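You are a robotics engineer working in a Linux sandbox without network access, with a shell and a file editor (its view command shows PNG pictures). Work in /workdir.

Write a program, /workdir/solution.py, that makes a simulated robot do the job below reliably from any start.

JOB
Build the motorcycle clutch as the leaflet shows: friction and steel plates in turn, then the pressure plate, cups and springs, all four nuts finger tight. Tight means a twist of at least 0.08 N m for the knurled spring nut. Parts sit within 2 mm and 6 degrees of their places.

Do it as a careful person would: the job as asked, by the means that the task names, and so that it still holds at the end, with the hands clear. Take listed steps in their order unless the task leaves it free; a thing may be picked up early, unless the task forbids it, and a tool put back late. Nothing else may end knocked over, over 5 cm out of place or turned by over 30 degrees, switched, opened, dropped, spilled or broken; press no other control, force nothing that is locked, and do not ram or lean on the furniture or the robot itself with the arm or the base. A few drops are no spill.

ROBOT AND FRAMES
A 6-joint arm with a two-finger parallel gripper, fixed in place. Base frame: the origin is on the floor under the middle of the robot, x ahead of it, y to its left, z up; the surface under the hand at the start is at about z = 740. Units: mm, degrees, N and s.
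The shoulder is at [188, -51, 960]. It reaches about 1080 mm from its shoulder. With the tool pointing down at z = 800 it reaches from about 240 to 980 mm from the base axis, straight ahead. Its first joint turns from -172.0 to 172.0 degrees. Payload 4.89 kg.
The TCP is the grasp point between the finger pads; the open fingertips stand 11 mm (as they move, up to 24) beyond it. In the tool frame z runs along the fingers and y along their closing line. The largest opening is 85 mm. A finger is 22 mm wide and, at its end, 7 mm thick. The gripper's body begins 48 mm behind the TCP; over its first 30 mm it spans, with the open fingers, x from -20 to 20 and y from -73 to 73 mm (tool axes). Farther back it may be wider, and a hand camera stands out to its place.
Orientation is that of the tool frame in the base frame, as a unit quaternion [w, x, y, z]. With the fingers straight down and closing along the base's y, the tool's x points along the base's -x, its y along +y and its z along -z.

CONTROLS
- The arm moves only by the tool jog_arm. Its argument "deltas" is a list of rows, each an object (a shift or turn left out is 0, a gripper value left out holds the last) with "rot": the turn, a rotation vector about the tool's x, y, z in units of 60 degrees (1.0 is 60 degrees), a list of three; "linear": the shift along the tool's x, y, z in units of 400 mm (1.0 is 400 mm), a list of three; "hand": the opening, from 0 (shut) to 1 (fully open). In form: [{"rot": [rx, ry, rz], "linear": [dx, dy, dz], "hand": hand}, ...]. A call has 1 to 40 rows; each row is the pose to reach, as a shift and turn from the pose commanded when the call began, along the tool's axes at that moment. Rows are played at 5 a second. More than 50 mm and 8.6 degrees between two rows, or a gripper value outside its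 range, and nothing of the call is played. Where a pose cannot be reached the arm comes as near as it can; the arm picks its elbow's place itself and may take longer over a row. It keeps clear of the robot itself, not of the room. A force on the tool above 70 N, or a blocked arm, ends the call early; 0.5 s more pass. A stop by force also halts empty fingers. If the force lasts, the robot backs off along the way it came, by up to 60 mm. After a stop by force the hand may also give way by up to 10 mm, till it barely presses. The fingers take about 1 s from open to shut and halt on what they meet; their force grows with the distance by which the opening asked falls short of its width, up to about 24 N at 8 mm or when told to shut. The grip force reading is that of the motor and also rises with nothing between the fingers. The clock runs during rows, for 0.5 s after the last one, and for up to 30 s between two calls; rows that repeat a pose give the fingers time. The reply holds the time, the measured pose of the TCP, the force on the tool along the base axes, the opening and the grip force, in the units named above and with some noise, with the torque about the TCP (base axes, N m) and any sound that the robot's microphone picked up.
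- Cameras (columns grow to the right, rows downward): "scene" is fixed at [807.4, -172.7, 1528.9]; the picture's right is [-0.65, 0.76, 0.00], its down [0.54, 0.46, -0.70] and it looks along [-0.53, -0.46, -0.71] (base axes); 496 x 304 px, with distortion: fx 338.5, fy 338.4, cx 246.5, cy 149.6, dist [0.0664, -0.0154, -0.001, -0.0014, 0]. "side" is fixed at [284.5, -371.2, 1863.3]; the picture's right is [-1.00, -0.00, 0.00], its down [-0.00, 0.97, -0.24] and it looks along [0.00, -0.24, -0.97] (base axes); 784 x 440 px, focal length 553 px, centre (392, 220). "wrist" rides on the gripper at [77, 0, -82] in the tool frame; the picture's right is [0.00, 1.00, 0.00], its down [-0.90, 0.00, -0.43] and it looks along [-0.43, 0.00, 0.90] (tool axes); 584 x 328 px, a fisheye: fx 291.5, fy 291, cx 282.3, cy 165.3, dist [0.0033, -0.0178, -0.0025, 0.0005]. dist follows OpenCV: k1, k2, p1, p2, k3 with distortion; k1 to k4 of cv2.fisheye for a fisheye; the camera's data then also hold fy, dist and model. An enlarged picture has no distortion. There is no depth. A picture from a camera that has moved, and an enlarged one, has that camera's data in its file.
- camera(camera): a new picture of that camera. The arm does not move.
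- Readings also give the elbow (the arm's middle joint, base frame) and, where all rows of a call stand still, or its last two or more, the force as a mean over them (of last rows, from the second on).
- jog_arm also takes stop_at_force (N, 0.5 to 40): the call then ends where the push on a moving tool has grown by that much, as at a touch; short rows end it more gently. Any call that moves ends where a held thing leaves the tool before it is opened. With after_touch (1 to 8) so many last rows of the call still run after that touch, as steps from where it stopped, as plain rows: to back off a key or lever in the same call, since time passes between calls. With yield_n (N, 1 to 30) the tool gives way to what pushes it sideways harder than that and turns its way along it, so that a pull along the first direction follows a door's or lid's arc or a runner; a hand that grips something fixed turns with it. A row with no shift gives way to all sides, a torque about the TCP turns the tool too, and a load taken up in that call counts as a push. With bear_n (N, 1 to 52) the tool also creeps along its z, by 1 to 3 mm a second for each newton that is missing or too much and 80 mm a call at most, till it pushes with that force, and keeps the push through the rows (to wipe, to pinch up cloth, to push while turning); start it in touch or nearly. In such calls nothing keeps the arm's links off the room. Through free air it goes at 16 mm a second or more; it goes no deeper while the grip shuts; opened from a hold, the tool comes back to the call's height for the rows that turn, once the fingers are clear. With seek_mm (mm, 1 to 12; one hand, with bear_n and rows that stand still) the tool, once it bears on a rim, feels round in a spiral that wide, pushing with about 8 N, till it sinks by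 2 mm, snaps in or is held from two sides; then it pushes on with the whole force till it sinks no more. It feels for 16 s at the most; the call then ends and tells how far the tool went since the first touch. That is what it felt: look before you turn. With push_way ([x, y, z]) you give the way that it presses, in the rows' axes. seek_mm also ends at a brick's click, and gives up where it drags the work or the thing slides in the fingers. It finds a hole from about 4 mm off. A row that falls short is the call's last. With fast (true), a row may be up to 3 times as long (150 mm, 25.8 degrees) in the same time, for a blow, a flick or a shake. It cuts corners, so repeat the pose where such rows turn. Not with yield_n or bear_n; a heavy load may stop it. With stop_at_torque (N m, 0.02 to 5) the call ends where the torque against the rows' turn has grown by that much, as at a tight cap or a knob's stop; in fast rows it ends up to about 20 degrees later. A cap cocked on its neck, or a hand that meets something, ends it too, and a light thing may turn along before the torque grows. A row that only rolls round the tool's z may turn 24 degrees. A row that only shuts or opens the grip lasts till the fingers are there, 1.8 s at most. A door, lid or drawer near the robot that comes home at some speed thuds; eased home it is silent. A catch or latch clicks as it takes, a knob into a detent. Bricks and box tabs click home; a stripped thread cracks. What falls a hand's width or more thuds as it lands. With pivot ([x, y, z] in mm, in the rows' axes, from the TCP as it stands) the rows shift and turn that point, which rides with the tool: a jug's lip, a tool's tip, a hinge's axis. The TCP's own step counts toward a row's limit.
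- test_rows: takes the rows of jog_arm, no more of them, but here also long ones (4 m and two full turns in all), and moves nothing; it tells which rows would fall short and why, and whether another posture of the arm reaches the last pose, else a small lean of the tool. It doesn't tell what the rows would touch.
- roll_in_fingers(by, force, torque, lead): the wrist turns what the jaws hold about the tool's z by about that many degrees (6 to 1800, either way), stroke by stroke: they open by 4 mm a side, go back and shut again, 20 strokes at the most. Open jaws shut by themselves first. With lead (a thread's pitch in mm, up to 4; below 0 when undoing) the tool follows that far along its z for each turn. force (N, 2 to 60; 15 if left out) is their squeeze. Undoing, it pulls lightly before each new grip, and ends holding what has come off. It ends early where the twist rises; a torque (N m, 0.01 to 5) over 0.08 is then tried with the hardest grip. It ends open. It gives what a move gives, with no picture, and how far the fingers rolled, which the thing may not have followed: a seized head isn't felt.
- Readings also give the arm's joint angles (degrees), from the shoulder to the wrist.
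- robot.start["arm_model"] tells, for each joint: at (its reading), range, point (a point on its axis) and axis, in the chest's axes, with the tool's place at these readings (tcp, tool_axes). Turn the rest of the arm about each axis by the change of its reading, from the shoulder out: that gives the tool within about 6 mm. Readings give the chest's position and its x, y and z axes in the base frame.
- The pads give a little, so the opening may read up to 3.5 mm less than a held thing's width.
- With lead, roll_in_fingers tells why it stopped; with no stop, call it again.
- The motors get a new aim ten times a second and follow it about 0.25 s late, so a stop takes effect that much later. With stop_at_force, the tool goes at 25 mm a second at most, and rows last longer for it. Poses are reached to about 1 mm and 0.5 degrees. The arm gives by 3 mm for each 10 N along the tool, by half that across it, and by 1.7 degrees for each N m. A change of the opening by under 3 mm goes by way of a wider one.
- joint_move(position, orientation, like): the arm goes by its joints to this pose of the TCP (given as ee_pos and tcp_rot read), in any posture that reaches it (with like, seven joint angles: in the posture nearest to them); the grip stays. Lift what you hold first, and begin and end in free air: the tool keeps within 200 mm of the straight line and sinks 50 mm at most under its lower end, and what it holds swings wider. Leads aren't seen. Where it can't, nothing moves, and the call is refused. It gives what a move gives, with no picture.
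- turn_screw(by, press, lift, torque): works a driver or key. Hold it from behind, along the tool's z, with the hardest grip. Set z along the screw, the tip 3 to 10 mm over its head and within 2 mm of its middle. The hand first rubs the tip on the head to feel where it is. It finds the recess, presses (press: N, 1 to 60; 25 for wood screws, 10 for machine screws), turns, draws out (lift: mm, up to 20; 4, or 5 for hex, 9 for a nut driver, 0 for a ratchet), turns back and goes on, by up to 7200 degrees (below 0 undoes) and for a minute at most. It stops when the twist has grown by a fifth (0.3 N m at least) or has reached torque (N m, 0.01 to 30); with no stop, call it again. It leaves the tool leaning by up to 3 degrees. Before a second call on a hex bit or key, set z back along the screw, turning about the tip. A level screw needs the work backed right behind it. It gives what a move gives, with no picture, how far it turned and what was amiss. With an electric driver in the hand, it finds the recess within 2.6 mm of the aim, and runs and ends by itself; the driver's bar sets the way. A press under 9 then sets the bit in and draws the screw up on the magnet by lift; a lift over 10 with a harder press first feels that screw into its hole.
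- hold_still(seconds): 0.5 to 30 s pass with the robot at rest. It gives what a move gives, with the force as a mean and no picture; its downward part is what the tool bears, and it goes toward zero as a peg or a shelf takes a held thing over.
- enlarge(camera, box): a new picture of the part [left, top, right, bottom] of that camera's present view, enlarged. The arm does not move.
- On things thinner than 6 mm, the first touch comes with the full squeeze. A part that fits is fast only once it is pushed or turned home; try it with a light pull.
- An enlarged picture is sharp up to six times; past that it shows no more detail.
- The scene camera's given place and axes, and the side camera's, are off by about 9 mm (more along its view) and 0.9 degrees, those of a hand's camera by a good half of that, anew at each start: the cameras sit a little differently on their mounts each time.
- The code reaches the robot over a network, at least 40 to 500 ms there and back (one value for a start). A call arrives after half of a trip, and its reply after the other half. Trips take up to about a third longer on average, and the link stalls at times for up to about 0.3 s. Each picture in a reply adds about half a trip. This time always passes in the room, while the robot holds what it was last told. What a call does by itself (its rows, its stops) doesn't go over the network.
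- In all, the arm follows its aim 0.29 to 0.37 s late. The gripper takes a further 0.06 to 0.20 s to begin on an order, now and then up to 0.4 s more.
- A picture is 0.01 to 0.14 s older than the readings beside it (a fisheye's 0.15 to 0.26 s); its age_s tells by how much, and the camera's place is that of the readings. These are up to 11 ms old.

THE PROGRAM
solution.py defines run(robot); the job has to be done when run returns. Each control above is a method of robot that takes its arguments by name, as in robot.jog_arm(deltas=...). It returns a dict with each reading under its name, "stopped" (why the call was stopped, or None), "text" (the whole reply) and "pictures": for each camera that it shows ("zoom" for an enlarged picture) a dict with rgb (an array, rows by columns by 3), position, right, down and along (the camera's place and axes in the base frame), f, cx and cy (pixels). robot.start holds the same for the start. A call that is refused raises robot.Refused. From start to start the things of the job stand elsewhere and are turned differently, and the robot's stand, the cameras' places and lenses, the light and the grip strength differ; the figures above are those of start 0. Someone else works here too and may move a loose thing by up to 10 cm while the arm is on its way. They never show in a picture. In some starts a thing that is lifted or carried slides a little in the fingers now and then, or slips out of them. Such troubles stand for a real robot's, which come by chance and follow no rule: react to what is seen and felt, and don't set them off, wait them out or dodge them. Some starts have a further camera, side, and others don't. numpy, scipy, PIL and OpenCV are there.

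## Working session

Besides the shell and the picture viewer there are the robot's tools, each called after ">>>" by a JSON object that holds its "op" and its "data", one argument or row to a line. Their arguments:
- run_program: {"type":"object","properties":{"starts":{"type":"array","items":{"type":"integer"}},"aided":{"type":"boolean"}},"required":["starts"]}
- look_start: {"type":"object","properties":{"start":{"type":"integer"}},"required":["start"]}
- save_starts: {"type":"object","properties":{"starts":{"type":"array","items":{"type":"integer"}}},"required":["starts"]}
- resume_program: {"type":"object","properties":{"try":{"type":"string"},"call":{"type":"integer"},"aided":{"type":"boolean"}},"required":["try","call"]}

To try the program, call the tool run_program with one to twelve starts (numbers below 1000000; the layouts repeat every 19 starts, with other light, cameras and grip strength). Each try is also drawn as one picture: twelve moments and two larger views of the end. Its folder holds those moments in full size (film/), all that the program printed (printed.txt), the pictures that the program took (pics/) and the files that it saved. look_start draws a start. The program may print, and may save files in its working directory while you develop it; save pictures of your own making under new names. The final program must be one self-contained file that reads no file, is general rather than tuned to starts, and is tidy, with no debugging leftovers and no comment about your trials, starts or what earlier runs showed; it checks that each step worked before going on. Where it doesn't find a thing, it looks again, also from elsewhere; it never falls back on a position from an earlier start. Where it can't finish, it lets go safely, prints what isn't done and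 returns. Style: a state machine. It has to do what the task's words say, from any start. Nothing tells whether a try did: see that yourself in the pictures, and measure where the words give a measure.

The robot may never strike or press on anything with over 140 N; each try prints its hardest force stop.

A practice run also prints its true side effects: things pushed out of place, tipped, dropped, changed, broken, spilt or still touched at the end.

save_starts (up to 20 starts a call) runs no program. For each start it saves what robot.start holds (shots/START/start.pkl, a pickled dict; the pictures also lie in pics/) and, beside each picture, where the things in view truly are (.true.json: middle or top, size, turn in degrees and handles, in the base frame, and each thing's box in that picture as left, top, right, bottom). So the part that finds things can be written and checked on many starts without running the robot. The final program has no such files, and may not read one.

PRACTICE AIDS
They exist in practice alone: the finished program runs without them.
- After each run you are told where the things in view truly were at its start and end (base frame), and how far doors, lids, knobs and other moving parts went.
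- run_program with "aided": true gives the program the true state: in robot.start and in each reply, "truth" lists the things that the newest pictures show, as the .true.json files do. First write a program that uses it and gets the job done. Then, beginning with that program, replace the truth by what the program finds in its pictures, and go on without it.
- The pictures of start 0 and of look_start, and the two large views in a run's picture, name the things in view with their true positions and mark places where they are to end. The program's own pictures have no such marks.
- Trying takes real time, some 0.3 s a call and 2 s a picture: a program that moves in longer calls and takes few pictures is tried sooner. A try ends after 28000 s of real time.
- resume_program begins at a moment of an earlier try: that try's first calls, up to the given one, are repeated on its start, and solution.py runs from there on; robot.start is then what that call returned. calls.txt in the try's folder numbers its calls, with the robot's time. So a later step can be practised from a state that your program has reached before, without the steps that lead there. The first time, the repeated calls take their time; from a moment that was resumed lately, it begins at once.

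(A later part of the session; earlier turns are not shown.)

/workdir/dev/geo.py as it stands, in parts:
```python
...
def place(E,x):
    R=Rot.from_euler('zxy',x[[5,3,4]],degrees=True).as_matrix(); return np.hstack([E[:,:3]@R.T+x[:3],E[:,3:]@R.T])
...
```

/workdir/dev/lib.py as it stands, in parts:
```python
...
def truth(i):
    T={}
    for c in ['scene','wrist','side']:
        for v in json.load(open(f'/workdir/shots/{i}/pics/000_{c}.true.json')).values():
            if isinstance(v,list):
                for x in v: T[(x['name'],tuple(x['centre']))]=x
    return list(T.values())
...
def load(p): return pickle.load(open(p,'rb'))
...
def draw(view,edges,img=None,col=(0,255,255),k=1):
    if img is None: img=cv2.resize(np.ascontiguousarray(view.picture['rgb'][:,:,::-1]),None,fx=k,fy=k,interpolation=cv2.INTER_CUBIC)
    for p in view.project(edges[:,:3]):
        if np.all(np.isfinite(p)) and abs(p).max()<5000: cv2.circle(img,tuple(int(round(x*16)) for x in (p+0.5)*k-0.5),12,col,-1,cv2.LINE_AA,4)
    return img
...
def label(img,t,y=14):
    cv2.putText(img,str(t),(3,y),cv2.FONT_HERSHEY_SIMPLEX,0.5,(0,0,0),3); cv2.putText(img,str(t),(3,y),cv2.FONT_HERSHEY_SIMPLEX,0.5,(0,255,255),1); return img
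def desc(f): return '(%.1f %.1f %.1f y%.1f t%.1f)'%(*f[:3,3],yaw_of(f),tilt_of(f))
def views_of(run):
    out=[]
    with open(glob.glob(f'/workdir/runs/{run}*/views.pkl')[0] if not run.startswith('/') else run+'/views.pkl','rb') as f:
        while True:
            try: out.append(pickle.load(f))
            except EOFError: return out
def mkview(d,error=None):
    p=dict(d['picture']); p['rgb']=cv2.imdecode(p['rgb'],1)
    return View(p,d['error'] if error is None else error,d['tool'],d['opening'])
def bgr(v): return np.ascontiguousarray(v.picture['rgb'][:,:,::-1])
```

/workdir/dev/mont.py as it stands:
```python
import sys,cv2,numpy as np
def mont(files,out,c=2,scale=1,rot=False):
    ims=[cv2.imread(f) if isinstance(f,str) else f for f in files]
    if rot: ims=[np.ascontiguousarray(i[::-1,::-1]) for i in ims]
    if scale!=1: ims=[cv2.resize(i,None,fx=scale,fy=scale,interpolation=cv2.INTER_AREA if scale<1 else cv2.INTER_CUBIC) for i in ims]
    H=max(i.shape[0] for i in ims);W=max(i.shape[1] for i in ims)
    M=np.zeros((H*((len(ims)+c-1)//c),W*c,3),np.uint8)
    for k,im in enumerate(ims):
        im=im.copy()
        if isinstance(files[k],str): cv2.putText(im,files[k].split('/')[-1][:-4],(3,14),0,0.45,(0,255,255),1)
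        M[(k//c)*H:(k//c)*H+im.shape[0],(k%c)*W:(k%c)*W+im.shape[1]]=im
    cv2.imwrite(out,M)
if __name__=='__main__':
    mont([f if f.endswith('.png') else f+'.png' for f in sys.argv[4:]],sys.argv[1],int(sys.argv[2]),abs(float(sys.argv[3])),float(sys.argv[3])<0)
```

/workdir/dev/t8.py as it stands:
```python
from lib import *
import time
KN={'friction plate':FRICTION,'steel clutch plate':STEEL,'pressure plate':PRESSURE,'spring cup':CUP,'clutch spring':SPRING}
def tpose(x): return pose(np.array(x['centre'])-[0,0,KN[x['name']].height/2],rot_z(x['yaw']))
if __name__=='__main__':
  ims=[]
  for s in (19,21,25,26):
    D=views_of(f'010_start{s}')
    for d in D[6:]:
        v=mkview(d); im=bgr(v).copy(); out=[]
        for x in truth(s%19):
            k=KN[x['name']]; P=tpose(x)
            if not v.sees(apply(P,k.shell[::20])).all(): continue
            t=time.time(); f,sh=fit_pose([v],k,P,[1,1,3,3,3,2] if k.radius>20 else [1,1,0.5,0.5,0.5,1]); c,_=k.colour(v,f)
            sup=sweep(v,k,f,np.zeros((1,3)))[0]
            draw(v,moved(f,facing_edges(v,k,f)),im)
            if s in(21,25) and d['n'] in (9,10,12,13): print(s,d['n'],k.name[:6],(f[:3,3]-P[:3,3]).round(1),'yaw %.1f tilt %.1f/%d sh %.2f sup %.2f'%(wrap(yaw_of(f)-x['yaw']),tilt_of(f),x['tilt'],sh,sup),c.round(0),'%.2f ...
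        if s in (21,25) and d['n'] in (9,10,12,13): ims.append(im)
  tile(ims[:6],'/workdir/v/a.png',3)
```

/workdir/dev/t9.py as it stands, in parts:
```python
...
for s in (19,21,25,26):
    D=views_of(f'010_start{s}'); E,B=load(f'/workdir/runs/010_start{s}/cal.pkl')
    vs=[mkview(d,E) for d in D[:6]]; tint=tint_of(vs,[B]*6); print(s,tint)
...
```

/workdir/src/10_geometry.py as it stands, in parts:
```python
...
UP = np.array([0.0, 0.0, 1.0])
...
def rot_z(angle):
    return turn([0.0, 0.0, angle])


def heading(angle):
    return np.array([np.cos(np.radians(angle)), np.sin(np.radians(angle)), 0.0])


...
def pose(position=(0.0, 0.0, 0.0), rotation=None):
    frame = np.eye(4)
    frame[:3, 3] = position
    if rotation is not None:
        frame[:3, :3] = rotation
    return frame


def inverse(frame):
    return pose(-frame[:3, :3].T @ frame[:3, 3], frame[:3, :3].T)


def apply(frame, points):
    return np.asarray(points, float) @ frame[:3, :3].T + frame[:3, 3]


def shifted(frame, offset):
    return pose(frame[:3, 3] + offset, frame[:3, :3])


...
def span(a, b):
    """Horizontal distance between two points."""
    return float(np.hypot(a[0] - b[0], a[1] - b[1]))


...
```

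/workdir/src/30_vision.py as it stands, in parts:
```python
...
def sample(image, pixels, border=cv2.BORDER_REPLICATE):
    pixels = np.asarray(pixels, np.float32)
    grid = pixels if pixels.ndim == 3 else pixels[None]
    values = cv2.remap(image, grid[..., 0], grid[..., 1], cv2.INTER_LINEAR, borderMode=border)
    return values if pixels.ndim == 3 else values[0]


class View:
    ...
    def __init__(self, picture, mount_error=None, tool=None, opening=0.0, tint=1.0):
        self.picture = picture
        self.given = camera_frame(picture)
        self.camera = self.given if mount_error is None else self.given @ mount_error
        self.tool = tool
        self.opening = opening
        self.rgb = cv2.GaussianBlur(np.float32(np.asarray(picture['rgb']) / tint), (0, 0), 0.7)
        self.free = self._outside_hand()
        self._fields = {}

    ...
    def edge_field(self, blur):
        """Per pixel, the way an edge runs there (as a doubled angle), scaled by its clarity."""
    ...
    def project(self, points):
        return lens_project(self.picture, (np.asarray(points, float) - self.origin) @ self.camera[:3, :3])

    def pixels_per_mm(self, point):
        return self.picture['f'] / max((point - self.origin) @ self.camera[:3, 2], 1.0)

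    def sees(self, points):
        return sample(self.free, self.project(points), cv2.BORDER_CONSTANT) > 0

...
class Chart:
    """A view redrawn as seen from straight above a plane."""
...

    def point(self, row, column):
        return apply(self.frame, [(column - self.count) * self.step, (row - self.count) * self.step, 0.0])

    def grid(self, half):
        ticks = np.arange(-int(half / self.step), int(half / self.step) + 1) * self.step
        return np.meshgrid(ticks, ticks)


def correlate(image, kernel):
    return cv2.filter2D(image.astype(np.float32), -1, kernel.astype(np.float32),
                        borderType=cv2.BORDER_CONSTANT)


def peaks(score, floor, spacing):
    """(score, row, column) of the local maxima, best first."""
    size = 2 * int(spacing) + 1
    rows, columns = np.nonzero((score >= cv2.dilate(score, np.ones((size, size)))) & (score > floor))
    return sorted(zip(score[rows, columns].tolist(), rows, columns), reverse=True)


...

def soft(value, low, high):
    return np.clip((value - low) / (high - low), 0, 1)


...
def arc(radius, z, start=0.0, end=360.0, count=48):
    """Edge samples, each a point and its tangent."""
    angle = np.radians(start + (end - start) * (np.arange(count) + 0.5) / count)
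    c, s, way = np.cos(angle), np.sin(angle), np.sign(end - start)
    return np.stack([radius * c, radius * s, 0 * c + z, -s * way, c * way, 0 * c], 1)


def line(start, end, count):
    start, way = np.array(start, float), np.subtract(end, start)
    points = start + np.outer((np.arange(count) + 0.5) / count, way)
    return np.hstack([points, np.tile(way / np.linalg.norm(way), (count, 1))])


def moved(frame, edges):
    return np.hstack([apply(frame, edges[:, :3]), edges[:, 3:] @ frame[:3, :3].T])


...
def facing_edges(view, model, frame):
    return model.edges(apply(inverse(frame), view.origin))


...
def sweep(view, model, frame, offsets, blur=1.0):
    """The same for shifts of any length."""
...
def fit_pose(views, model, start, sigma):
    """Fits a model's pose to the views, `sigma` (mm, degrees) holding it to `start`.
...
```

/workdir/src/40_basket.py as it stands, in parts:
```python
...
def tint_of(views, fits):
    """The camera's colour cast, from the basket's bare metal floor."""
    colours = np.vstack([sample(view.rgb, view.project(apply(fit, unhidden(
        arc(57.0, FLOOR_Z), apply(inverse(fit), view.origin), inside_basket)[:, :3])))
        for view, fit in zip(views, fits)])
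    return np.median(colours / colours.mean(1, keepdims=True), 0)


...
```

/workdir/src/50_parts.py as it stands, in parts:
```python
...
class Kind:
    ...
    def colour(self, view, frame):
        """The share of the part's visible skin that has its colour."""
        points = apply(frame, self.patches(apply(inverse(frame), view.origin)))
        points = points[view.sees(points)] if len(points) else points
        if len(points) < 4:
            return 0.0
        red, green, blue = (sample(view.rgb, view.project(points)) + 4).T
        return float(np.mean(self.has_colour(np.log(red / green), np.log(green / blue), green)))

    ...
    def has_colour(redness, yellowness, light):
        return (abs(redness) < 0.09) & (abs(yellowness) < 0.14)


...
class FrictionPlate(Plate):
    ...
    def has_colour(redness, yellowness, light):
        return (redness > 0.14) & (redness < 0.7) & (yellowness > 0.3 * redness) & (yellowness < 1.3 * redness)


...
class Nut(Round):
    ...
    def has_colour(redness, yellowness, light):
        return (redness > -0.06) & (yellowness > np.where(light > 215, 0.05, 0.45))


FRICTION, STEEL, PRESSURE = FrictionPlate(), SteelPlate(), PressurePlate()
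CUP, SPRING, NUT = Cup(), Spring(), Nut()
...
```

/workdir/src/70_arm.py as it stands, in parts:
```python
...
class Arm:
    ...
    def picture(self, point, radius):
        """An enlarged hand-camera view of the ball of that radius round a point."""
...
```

```bash
cd /workdir && python3 - <<'EOF'
s=open('src/30_vision.py').read()
s=s.replace("self.rgb = cv2.GaussianBlur(np.float32(np.asarray(picture['rgb']) / tint), (0, 0), 0.7)",
"""balanced = np.minimum(np.asarray(picture['rgb']) / tint, 255 / np.max(tint))
        self.rgb = cv2.GaussianBlur(balanced.astype(np.float32), (0, 0), 0.7)""")
s=s.replace('''def soft(value''','''def hues(rgb):
    """How much redder than green and how much greener than blue, and how light."""
    red, green, blue = np.moveaxis(rgb + 4, -1, 0)
    return np.log(red / green), np.log(green / blue), green


def soft(value''')
s=s.replace('''
    def point(self, row, column):
        return apply(self.frame, [(column - self.count) * self.step, (row - self.count) * self.step, 0.0])
''','')
open('src/30_vision.py','w').write(s)
s=open('src/50_parts.py').read()
s=s.replace('''        red, green, blue = (sample(view.rgb, view.project(points)) + 4).T
        return float(np.mean(self.has_colour(np.log(red / green), np.log(green / blue), green)))''','''        return float(np.mean(self.has_colour(*hues(sample(view.rgb, view.project(points))))))''')
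s=s.replace("return (abs(redness) < 0.09) & (abs(yellowness) < 0.14)","return (abs(redness) < 0.06) & (abs(yellowness) < 0.11)")
s=s.replace("np.where(light > 215, 0.05, 0.45))","np.where(light > 215, 0.04, 0.36))")
open('src/50_parts.py','w').write(s)
EOF
cat > src/55_finding.py <<'EOF'


# ---------------------------------------------------------------- finding parts

class Part:
    """A part's kind and pose, with the view that it was last seen in."""

    def __init__(self, kind, frame, view=None, score=0.0):
        self.kind, self.frame, self.view, self.score = kind, frame, view, score
        self.failures = 0

    @property
    def middle(self):
        return apply(self.frame, [0, 0, self.kind.height / 2])

    @property
    def shell(self):
        return apply(self.frame, self.kind.shell)


class Outline:
    """A model whose edges are the same from everywhere."""

    def __init__(self, *edges):
        self.outline = np.vstack(edges)

    def edges(self, eye):
        return self.outline


RING = Outline(arc(63.0, 0.0, count=36), arc(50.6, 0.0, count=30))
DISC = Outline(arc(62.6, 0.0, count=48))
RAIL = Outline(line((-2.6, -80, 0), (-2.6, 80, 0), 40), line((2.6, 80, 0), (2.6, -80, 0), 40))
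RAIL_Z, MAT_Z = 12.6, 4.0


def candidates(view, model, stance, reach, blur, floor):
    """(support, pose) wherever the model's edges show, within `reach` on the level of `stance`."""
    step = 1.5 * blur / view.pixels_per_mm(stance[:3, 3])
    ticks = np.arange(-reach, reach, step)
    x, y = np.meshgrid(ticks, ticks)
    offsets = np.stack([x, y, 0 * x], -1)
    worth = view.sees(offsets + stance[:3, 3])
    if isinstance(model, Round):
        size = int(2 * model.radius * view.pixels_per_mm(stance[:3, 3])) | 1
        busy = cv2.blur(np.linalg.norm(view.edge_field(0.5), axis=2), (size, size))
        worth &= sample(busy, view.project(offsets + apply(stance, [0, 0, model.height / 2]))) > 0.12
    tiles = np.floor(x / 70) * 100 + np.floor(y / 70)
    score = np.zeros(x.shape, np.float32)
    for tile in np.unique(tiles[worth]):
        chosen = worth & (tiles == tile)
        middle = offsets[chosen].mean(0)
        score[chosen] = sweep(view, model, shifted(stance, middle), offsets[chosen] - middle, blur)
    return [(support, shifted(stance, offsets[row, column]))
            for support, row, column in peaks(score, floor, 10 / step)]


def best_turn(view, model, frame, angles):
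    turned = [frame @ pose(rotation=rot_z(angle)) for angle in angles]
    return max(turned, key=lambda trial: sweep(view, model, trial, np.zeros((1, 3)), 1.5)[0])


def confirm(view, kind, frame, sigma):
    """The part, if its fitted edges and its colour bear it out."""
    if kind.colour(view, frame) < 0.25:
        return None
    frame, agreement = fit_pose([view], kind, frame, sigma)
    colour = kind.colour(view, frame)
    support = sweep(view, kind, frame, np.zeros((1, 3)))[0]
    if agreement > 0.45 and colour > 0.4 and support > 0.28:
        return Part(kind, frame, view, support * agreement * colour)
    return None


def distinct(parts):
    """The best of the parts that claim the same place."""
    kept = []
    for part in sorted(filter(None, parts), key=lambda part: -part.score):
        if not any(span(part.middle, other.middle) < (9.0 if other.kind is not part.kind else 12.0)
                   + 3.0 * isinstance(part.kind, Round) and isinstance(part.kind, Round) == isinstance(other.kind, Round)
                   for other in kept):
            kept.append(part)
    return kept


def find_plates(view, spot, reach, allowed, heights=(5.0, 15.0)):
    """Friction, steel and pressure plates that lie about level within `reach` of a spot on the bench."""
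    found = []
    for model, kinds, lift, floor in ((RING, (FRICTION, STEEL), 0.0, 0.13), (DISC, (PRESSURE,), 4.0, 0.13)):
        seen = sorted((entry for height in heights
                       for entry in candidates(view, model, pose(spot + (height + lift) * UP), reach, 2.0, floor)),
                      key=lambda entry: -entry[0])
        for (_, frame), kind in itertools.product(seen[:24], kinds):
            frame = shifted(frame, -kind.outline[0, 2] * UP)
            if (allowed(frame[:3, 3]) and kind.colour(view, frame) > 0.3
                    and not any(part and span(part.middle, frame[:3, 3]) < 16 for part in found)):
                frame = best_turn(view, kind, frame, np.arange(0, kind.period, 2.5))
                found.append(confirm(view, kind, frame, [2.5, 2.5, 6, 4, 4, 1.5]))
    return distinct(found)


def find_small(view, spot, reach, allowed, kinds=(CUP, SPRING, NUT)):
    """Cups, springs and nuts that stand upright within `reach` of a spot."""
    return distinct(confirm(view, kind, frame, [1, 1, 2, 0.3, 0.3, 0.1])
                    for kind in kinds for _, frame in candidates(view, kind, pose(spot), reach, 1.2, 0.22)
                    if allowed(frame[:3, 3]))


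def find_rails(view, bench, point):
    """Points on the tops of the rails that run under a plate at this point."""
    frame = pose([point[0], point[1], bench[2, 3] + RAIL_Z], bench[:3, :3])
    offsets = np.arange(-85, 85.1, 0.5)[:, None] * bench[:3, 0]
    support = sweep(view, RAIL, frame, offsets, 0.7).astype(np.float32)
    top = np.array(list(itertools.product((-2.8, 0, 2.8), np.arange(-100, 100.1, 2.0), [0.0])))
    return [apply(frame, top) + offsets[column] for _, _, column in peaks(support[None], 0.3, 40)]


def find_leaflet(views, bench):
    """The middle of the leaflet's foot, with y pointing away from it, and its half width."""
    middle, half, step = bench @ pose([0, -170, 0]), 480, 3.0
    votes = 0
    for view in views:
        chart = Chart(view, middle, half, step)
        redness, yellowness, light = hues(chart.rgb)
        votes = votes + chart.seen * np.where((redness + yellowness > 0.22) & (redness < 0.25), 1.0, -1.0)
    wood = np.sign(votes).astype(np.float32)
    x, y = chart.grid(180)
    best = (0.7, None)
    for yaw in np.arange(-24, 24.1, 1.5):
        c, s, _ = heading(yaw)
        along, ahead = x * c + y * s, y * c - x * s
        bands = [(abs(along) < 150) & (ahead * side > 0) & (ahead * side < 24) for side in (1, -1)]
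        score = correlate(wood, bands[0] / bands[0].sum() - bands[1] / bands[1].sum())
        score *= (abs(chart.x) < 250) & (abs(chart.y) < 90)
        at = np.unravel_index(score.argmax(), score.shape)
        if score[at] > best[0]:
            best = (score[at], pose([chart.x[at], chart.y[at], 0], rot_z(yaw)))
    if best[1] is None:
        return None
    ticks = np.arange(-330, 331, step)
    band = apply(best[1], np.stack(np.broadcast_arrays(ticks, -np.arange(6, 30, step)[:, None], 0), -1))
    bare = ticks[sample(wood, band[..., :2] / step + chart.count).mean(0) > 0.7]
    left, right = bare[bare < -100].max(initial=-330), bare[bare > 100].min(initial=330)
    return middle @ best[1] @ pose([(left + right) / 2, 0, 0]), (right - left) / 2
EOF
cd dev && python3 - <<'EOF'
s=open('lib.py').read()
s=s.replace('''def mkview(d,error=None):''','''def mkview(d,error=None,tint=None):''').replace("d['tool'],d['opening'])","d['tool'],d['opening'],d.get('tint',1.0) if tint is None else tint)")
open('lib.py','w').write(s)
EOF
cat > t10.py <<'EOF'
from t8 import *
ims=[]
for s in (19,21,25,26):
    D=views_of(f'010_start{s}'); E,B=load(f'/workdir/runs/010_start{s}/cal.pkl')
    vs=[mkview(d,E) for d in D[:6]]; tint=tint_of(vs,[B]*6)
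    t=time.time(); L,hw=find_leaflet([mkview(d,None,tint) for d in D[6:12]],B); print(s,'leaflet',desc(inverse(B)@L),hw,round(time.time()-t,1))
    def allowed(p):
        q=apply(inverse(L),p); return span(p,B[:3,3])>78 and (q[1]>0 or abs(q[0])>hw)
    for d in D[6:]:
        v=mkview(d,None,tint); im=bgr(v).copy(); spot=d['point'].copy(); spot[2]=B[2,3]
        R=260 if d['n']<12 else 150
        t=time.time(); P=find_plates(v,spot,R,allowed); t1=time.time(); S=find_small(v,spot,R,allowed); t2=time.time()
        bad=[]
        for p in P+S:
            draw(v,moved(p.frame,facing_edges(v,p.kind,p.frame)),im); u=v.project(p.middle).astype(int)
            cv2.putText(im,'%s %.2f'%(p.kind.name[:2],p.score),(u[0]+8,u[1]-8),0,0.5,(255,255,0),1)
            if p.kind is not NUT:
                e=min([np.linalg.norm(p.middle-x['centre']) for x in truth(s%19) if KN[x['name']] is p.kind])
                if e>2.5: bad.append((p.kind.name,round(e,1),round(p.score,2)))
            if isinstance(p.kind,Plate):
                for r in find_rails(v,B,p.middle): draw(v,r[::9],im,(255,0,255))
        miss=[x['name'] for x in truth(s%19) if abs(np.array(x['centre'][:2])-spot[:2]).max()<R and v.sees(apply(tpose(x),KN[x['name']].shell[::20])).mean()>0.8 and not any(span(p.middle,x['centre'])<5 for p in P+S)]
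        draw(v,moved(L,line((-hw,0,0),(hw,0,0),80)),im,(0,0,255))
        print(s,d['n'],len(P),len(S),'%.1f %.1f'%(t1-t,t2-t1),'bad',bad,'miss',miss)
        if s in (19,26) and d['n'] in (6,8,9,10,11,15): ims.append(label(im,f"{s} {d['n']}"))
tile(ims,'/workdir/v/a.png',4,0.85)
EOF
python3 t10.py
```

```text
19 leaflet (78.2 -173.1 0.0 y6.0 t0.0) 219.0 0.9
19 6 2 6 0.9 2.0 bad [] miss []
19 7 2 0 0.8 1.8 bad [] miss []
19 8 4 2 0.9 1.7 bad [] miss []
19 9 2 10 0.9 2.4 bad [] miss []
19 10 4 2 1.2 2.0 bad [] miss []
19 11 2 0 1.8 1.3 bad [('pressure plate', np.float64(4.2), np.float64(0.36))] miss []
19 12 1 4 0.7 2.4 bad [] miss []
19 13 0 9 0.6 1.9 bad [] miss []
19 14 1 3 0.7 1.9 bad [('spring', np.float64(4.7), np.float64(0.43))] miss []
19 15 0 2 0.5 1.5 bad [] miss []
21 leaflet (119.5 -153.4 0.0 y-7.5 t0.0) 219.0 0.8
21 6 2 5 0.7 1.9 bad [] miss []
21 7 2 0 0.7 1.7 bad [] miss []
21 8 4 4 0.9 1.8 bad [('friction plate', np.float64(2.8), np.float64(0.33)), ('spring', np.float64(7.1), np.float64(0.4)), ('cup', np.float64(373.0), np.float64(0.06))] miss []
21 9 2 10 0.8 2.0 bad [] miss []
21 10 4 5 1.2 1.6 bad [] miss []
21 11 2 1 1.7 1.5 bad [] miss []
21 12 1 5 0.9 1.8 bad [] miss []
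21 13 0 6 0.7 1.5 bad [] miss []
21 14 1 3 0.6 1.7 bad [] miss []
21 15 0 2 0.5 1.2 bad [] miss []
25 leaflet (-133.8 -202.9 0.0 y6.0 t0.0) 217.5 0.7
25 6 2 8 0.6 1.6 bad [('cup', np.float64(3.7), np.float64(0.09))] miss []
25 7 4 0 0.8 1.2 bad [] miss []
25 8 4 2 0.9 1.4 bad [('cup', np.float64(5.3), np.float64(0.66))] miss []
25 9 2 8 0.9 1.5 bad [] miss []
25 10 4 2 0.9 1.7 bad [('spring', np.float64(534.2), np.float64(0.13))] miss []
25 11 4 1 0.8 1.5 bad [] miss []
25 12 1 1 0.5 1.4 bad [] miss []
25 13 0 8 0.5 1.9 bad [] miss []
25 14 1 2 0.5 1.2 bad [] miss []
25 15 0 3 0.4 2.2 bad [] miss []
26 leaflet (-72.0 -160.5 0.0 y1.5 t0.0) 216.0 0.9
26 6 3 7 0.9 1.7 bad [('pressure plate', np.float64(5.4), np.float64(0.39))] miss []
26 7 2 1 0.7 1.5 bad [] miss []
26 8 4 1 0.8 1.5 bad [] miss []
26 9 2 10 1.1 2.0 bad [] miss ['spring cup']
26 10 4 6 1.4 1.6 bad [('cup', np.float64(3.1), np.float64(0.49)), ('cup', np.float64(3.0), np.float64(0.37))] miss []
26 11 4 4 0.9 1.6 bad [('cup', np.float64(206.7), np.float64(0.14))] miss []
26 12 3 4 0.7 1.7 bad [] miss []
26 13 0 7 0.5 2.3 bad [] miss []
26 14 2 3 0.7 1.3 bad [('cup', np.float64(5.1), np.float64(0.31))] miss []
26 15 0 2 0.7 1.7 bad [] miss []
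```

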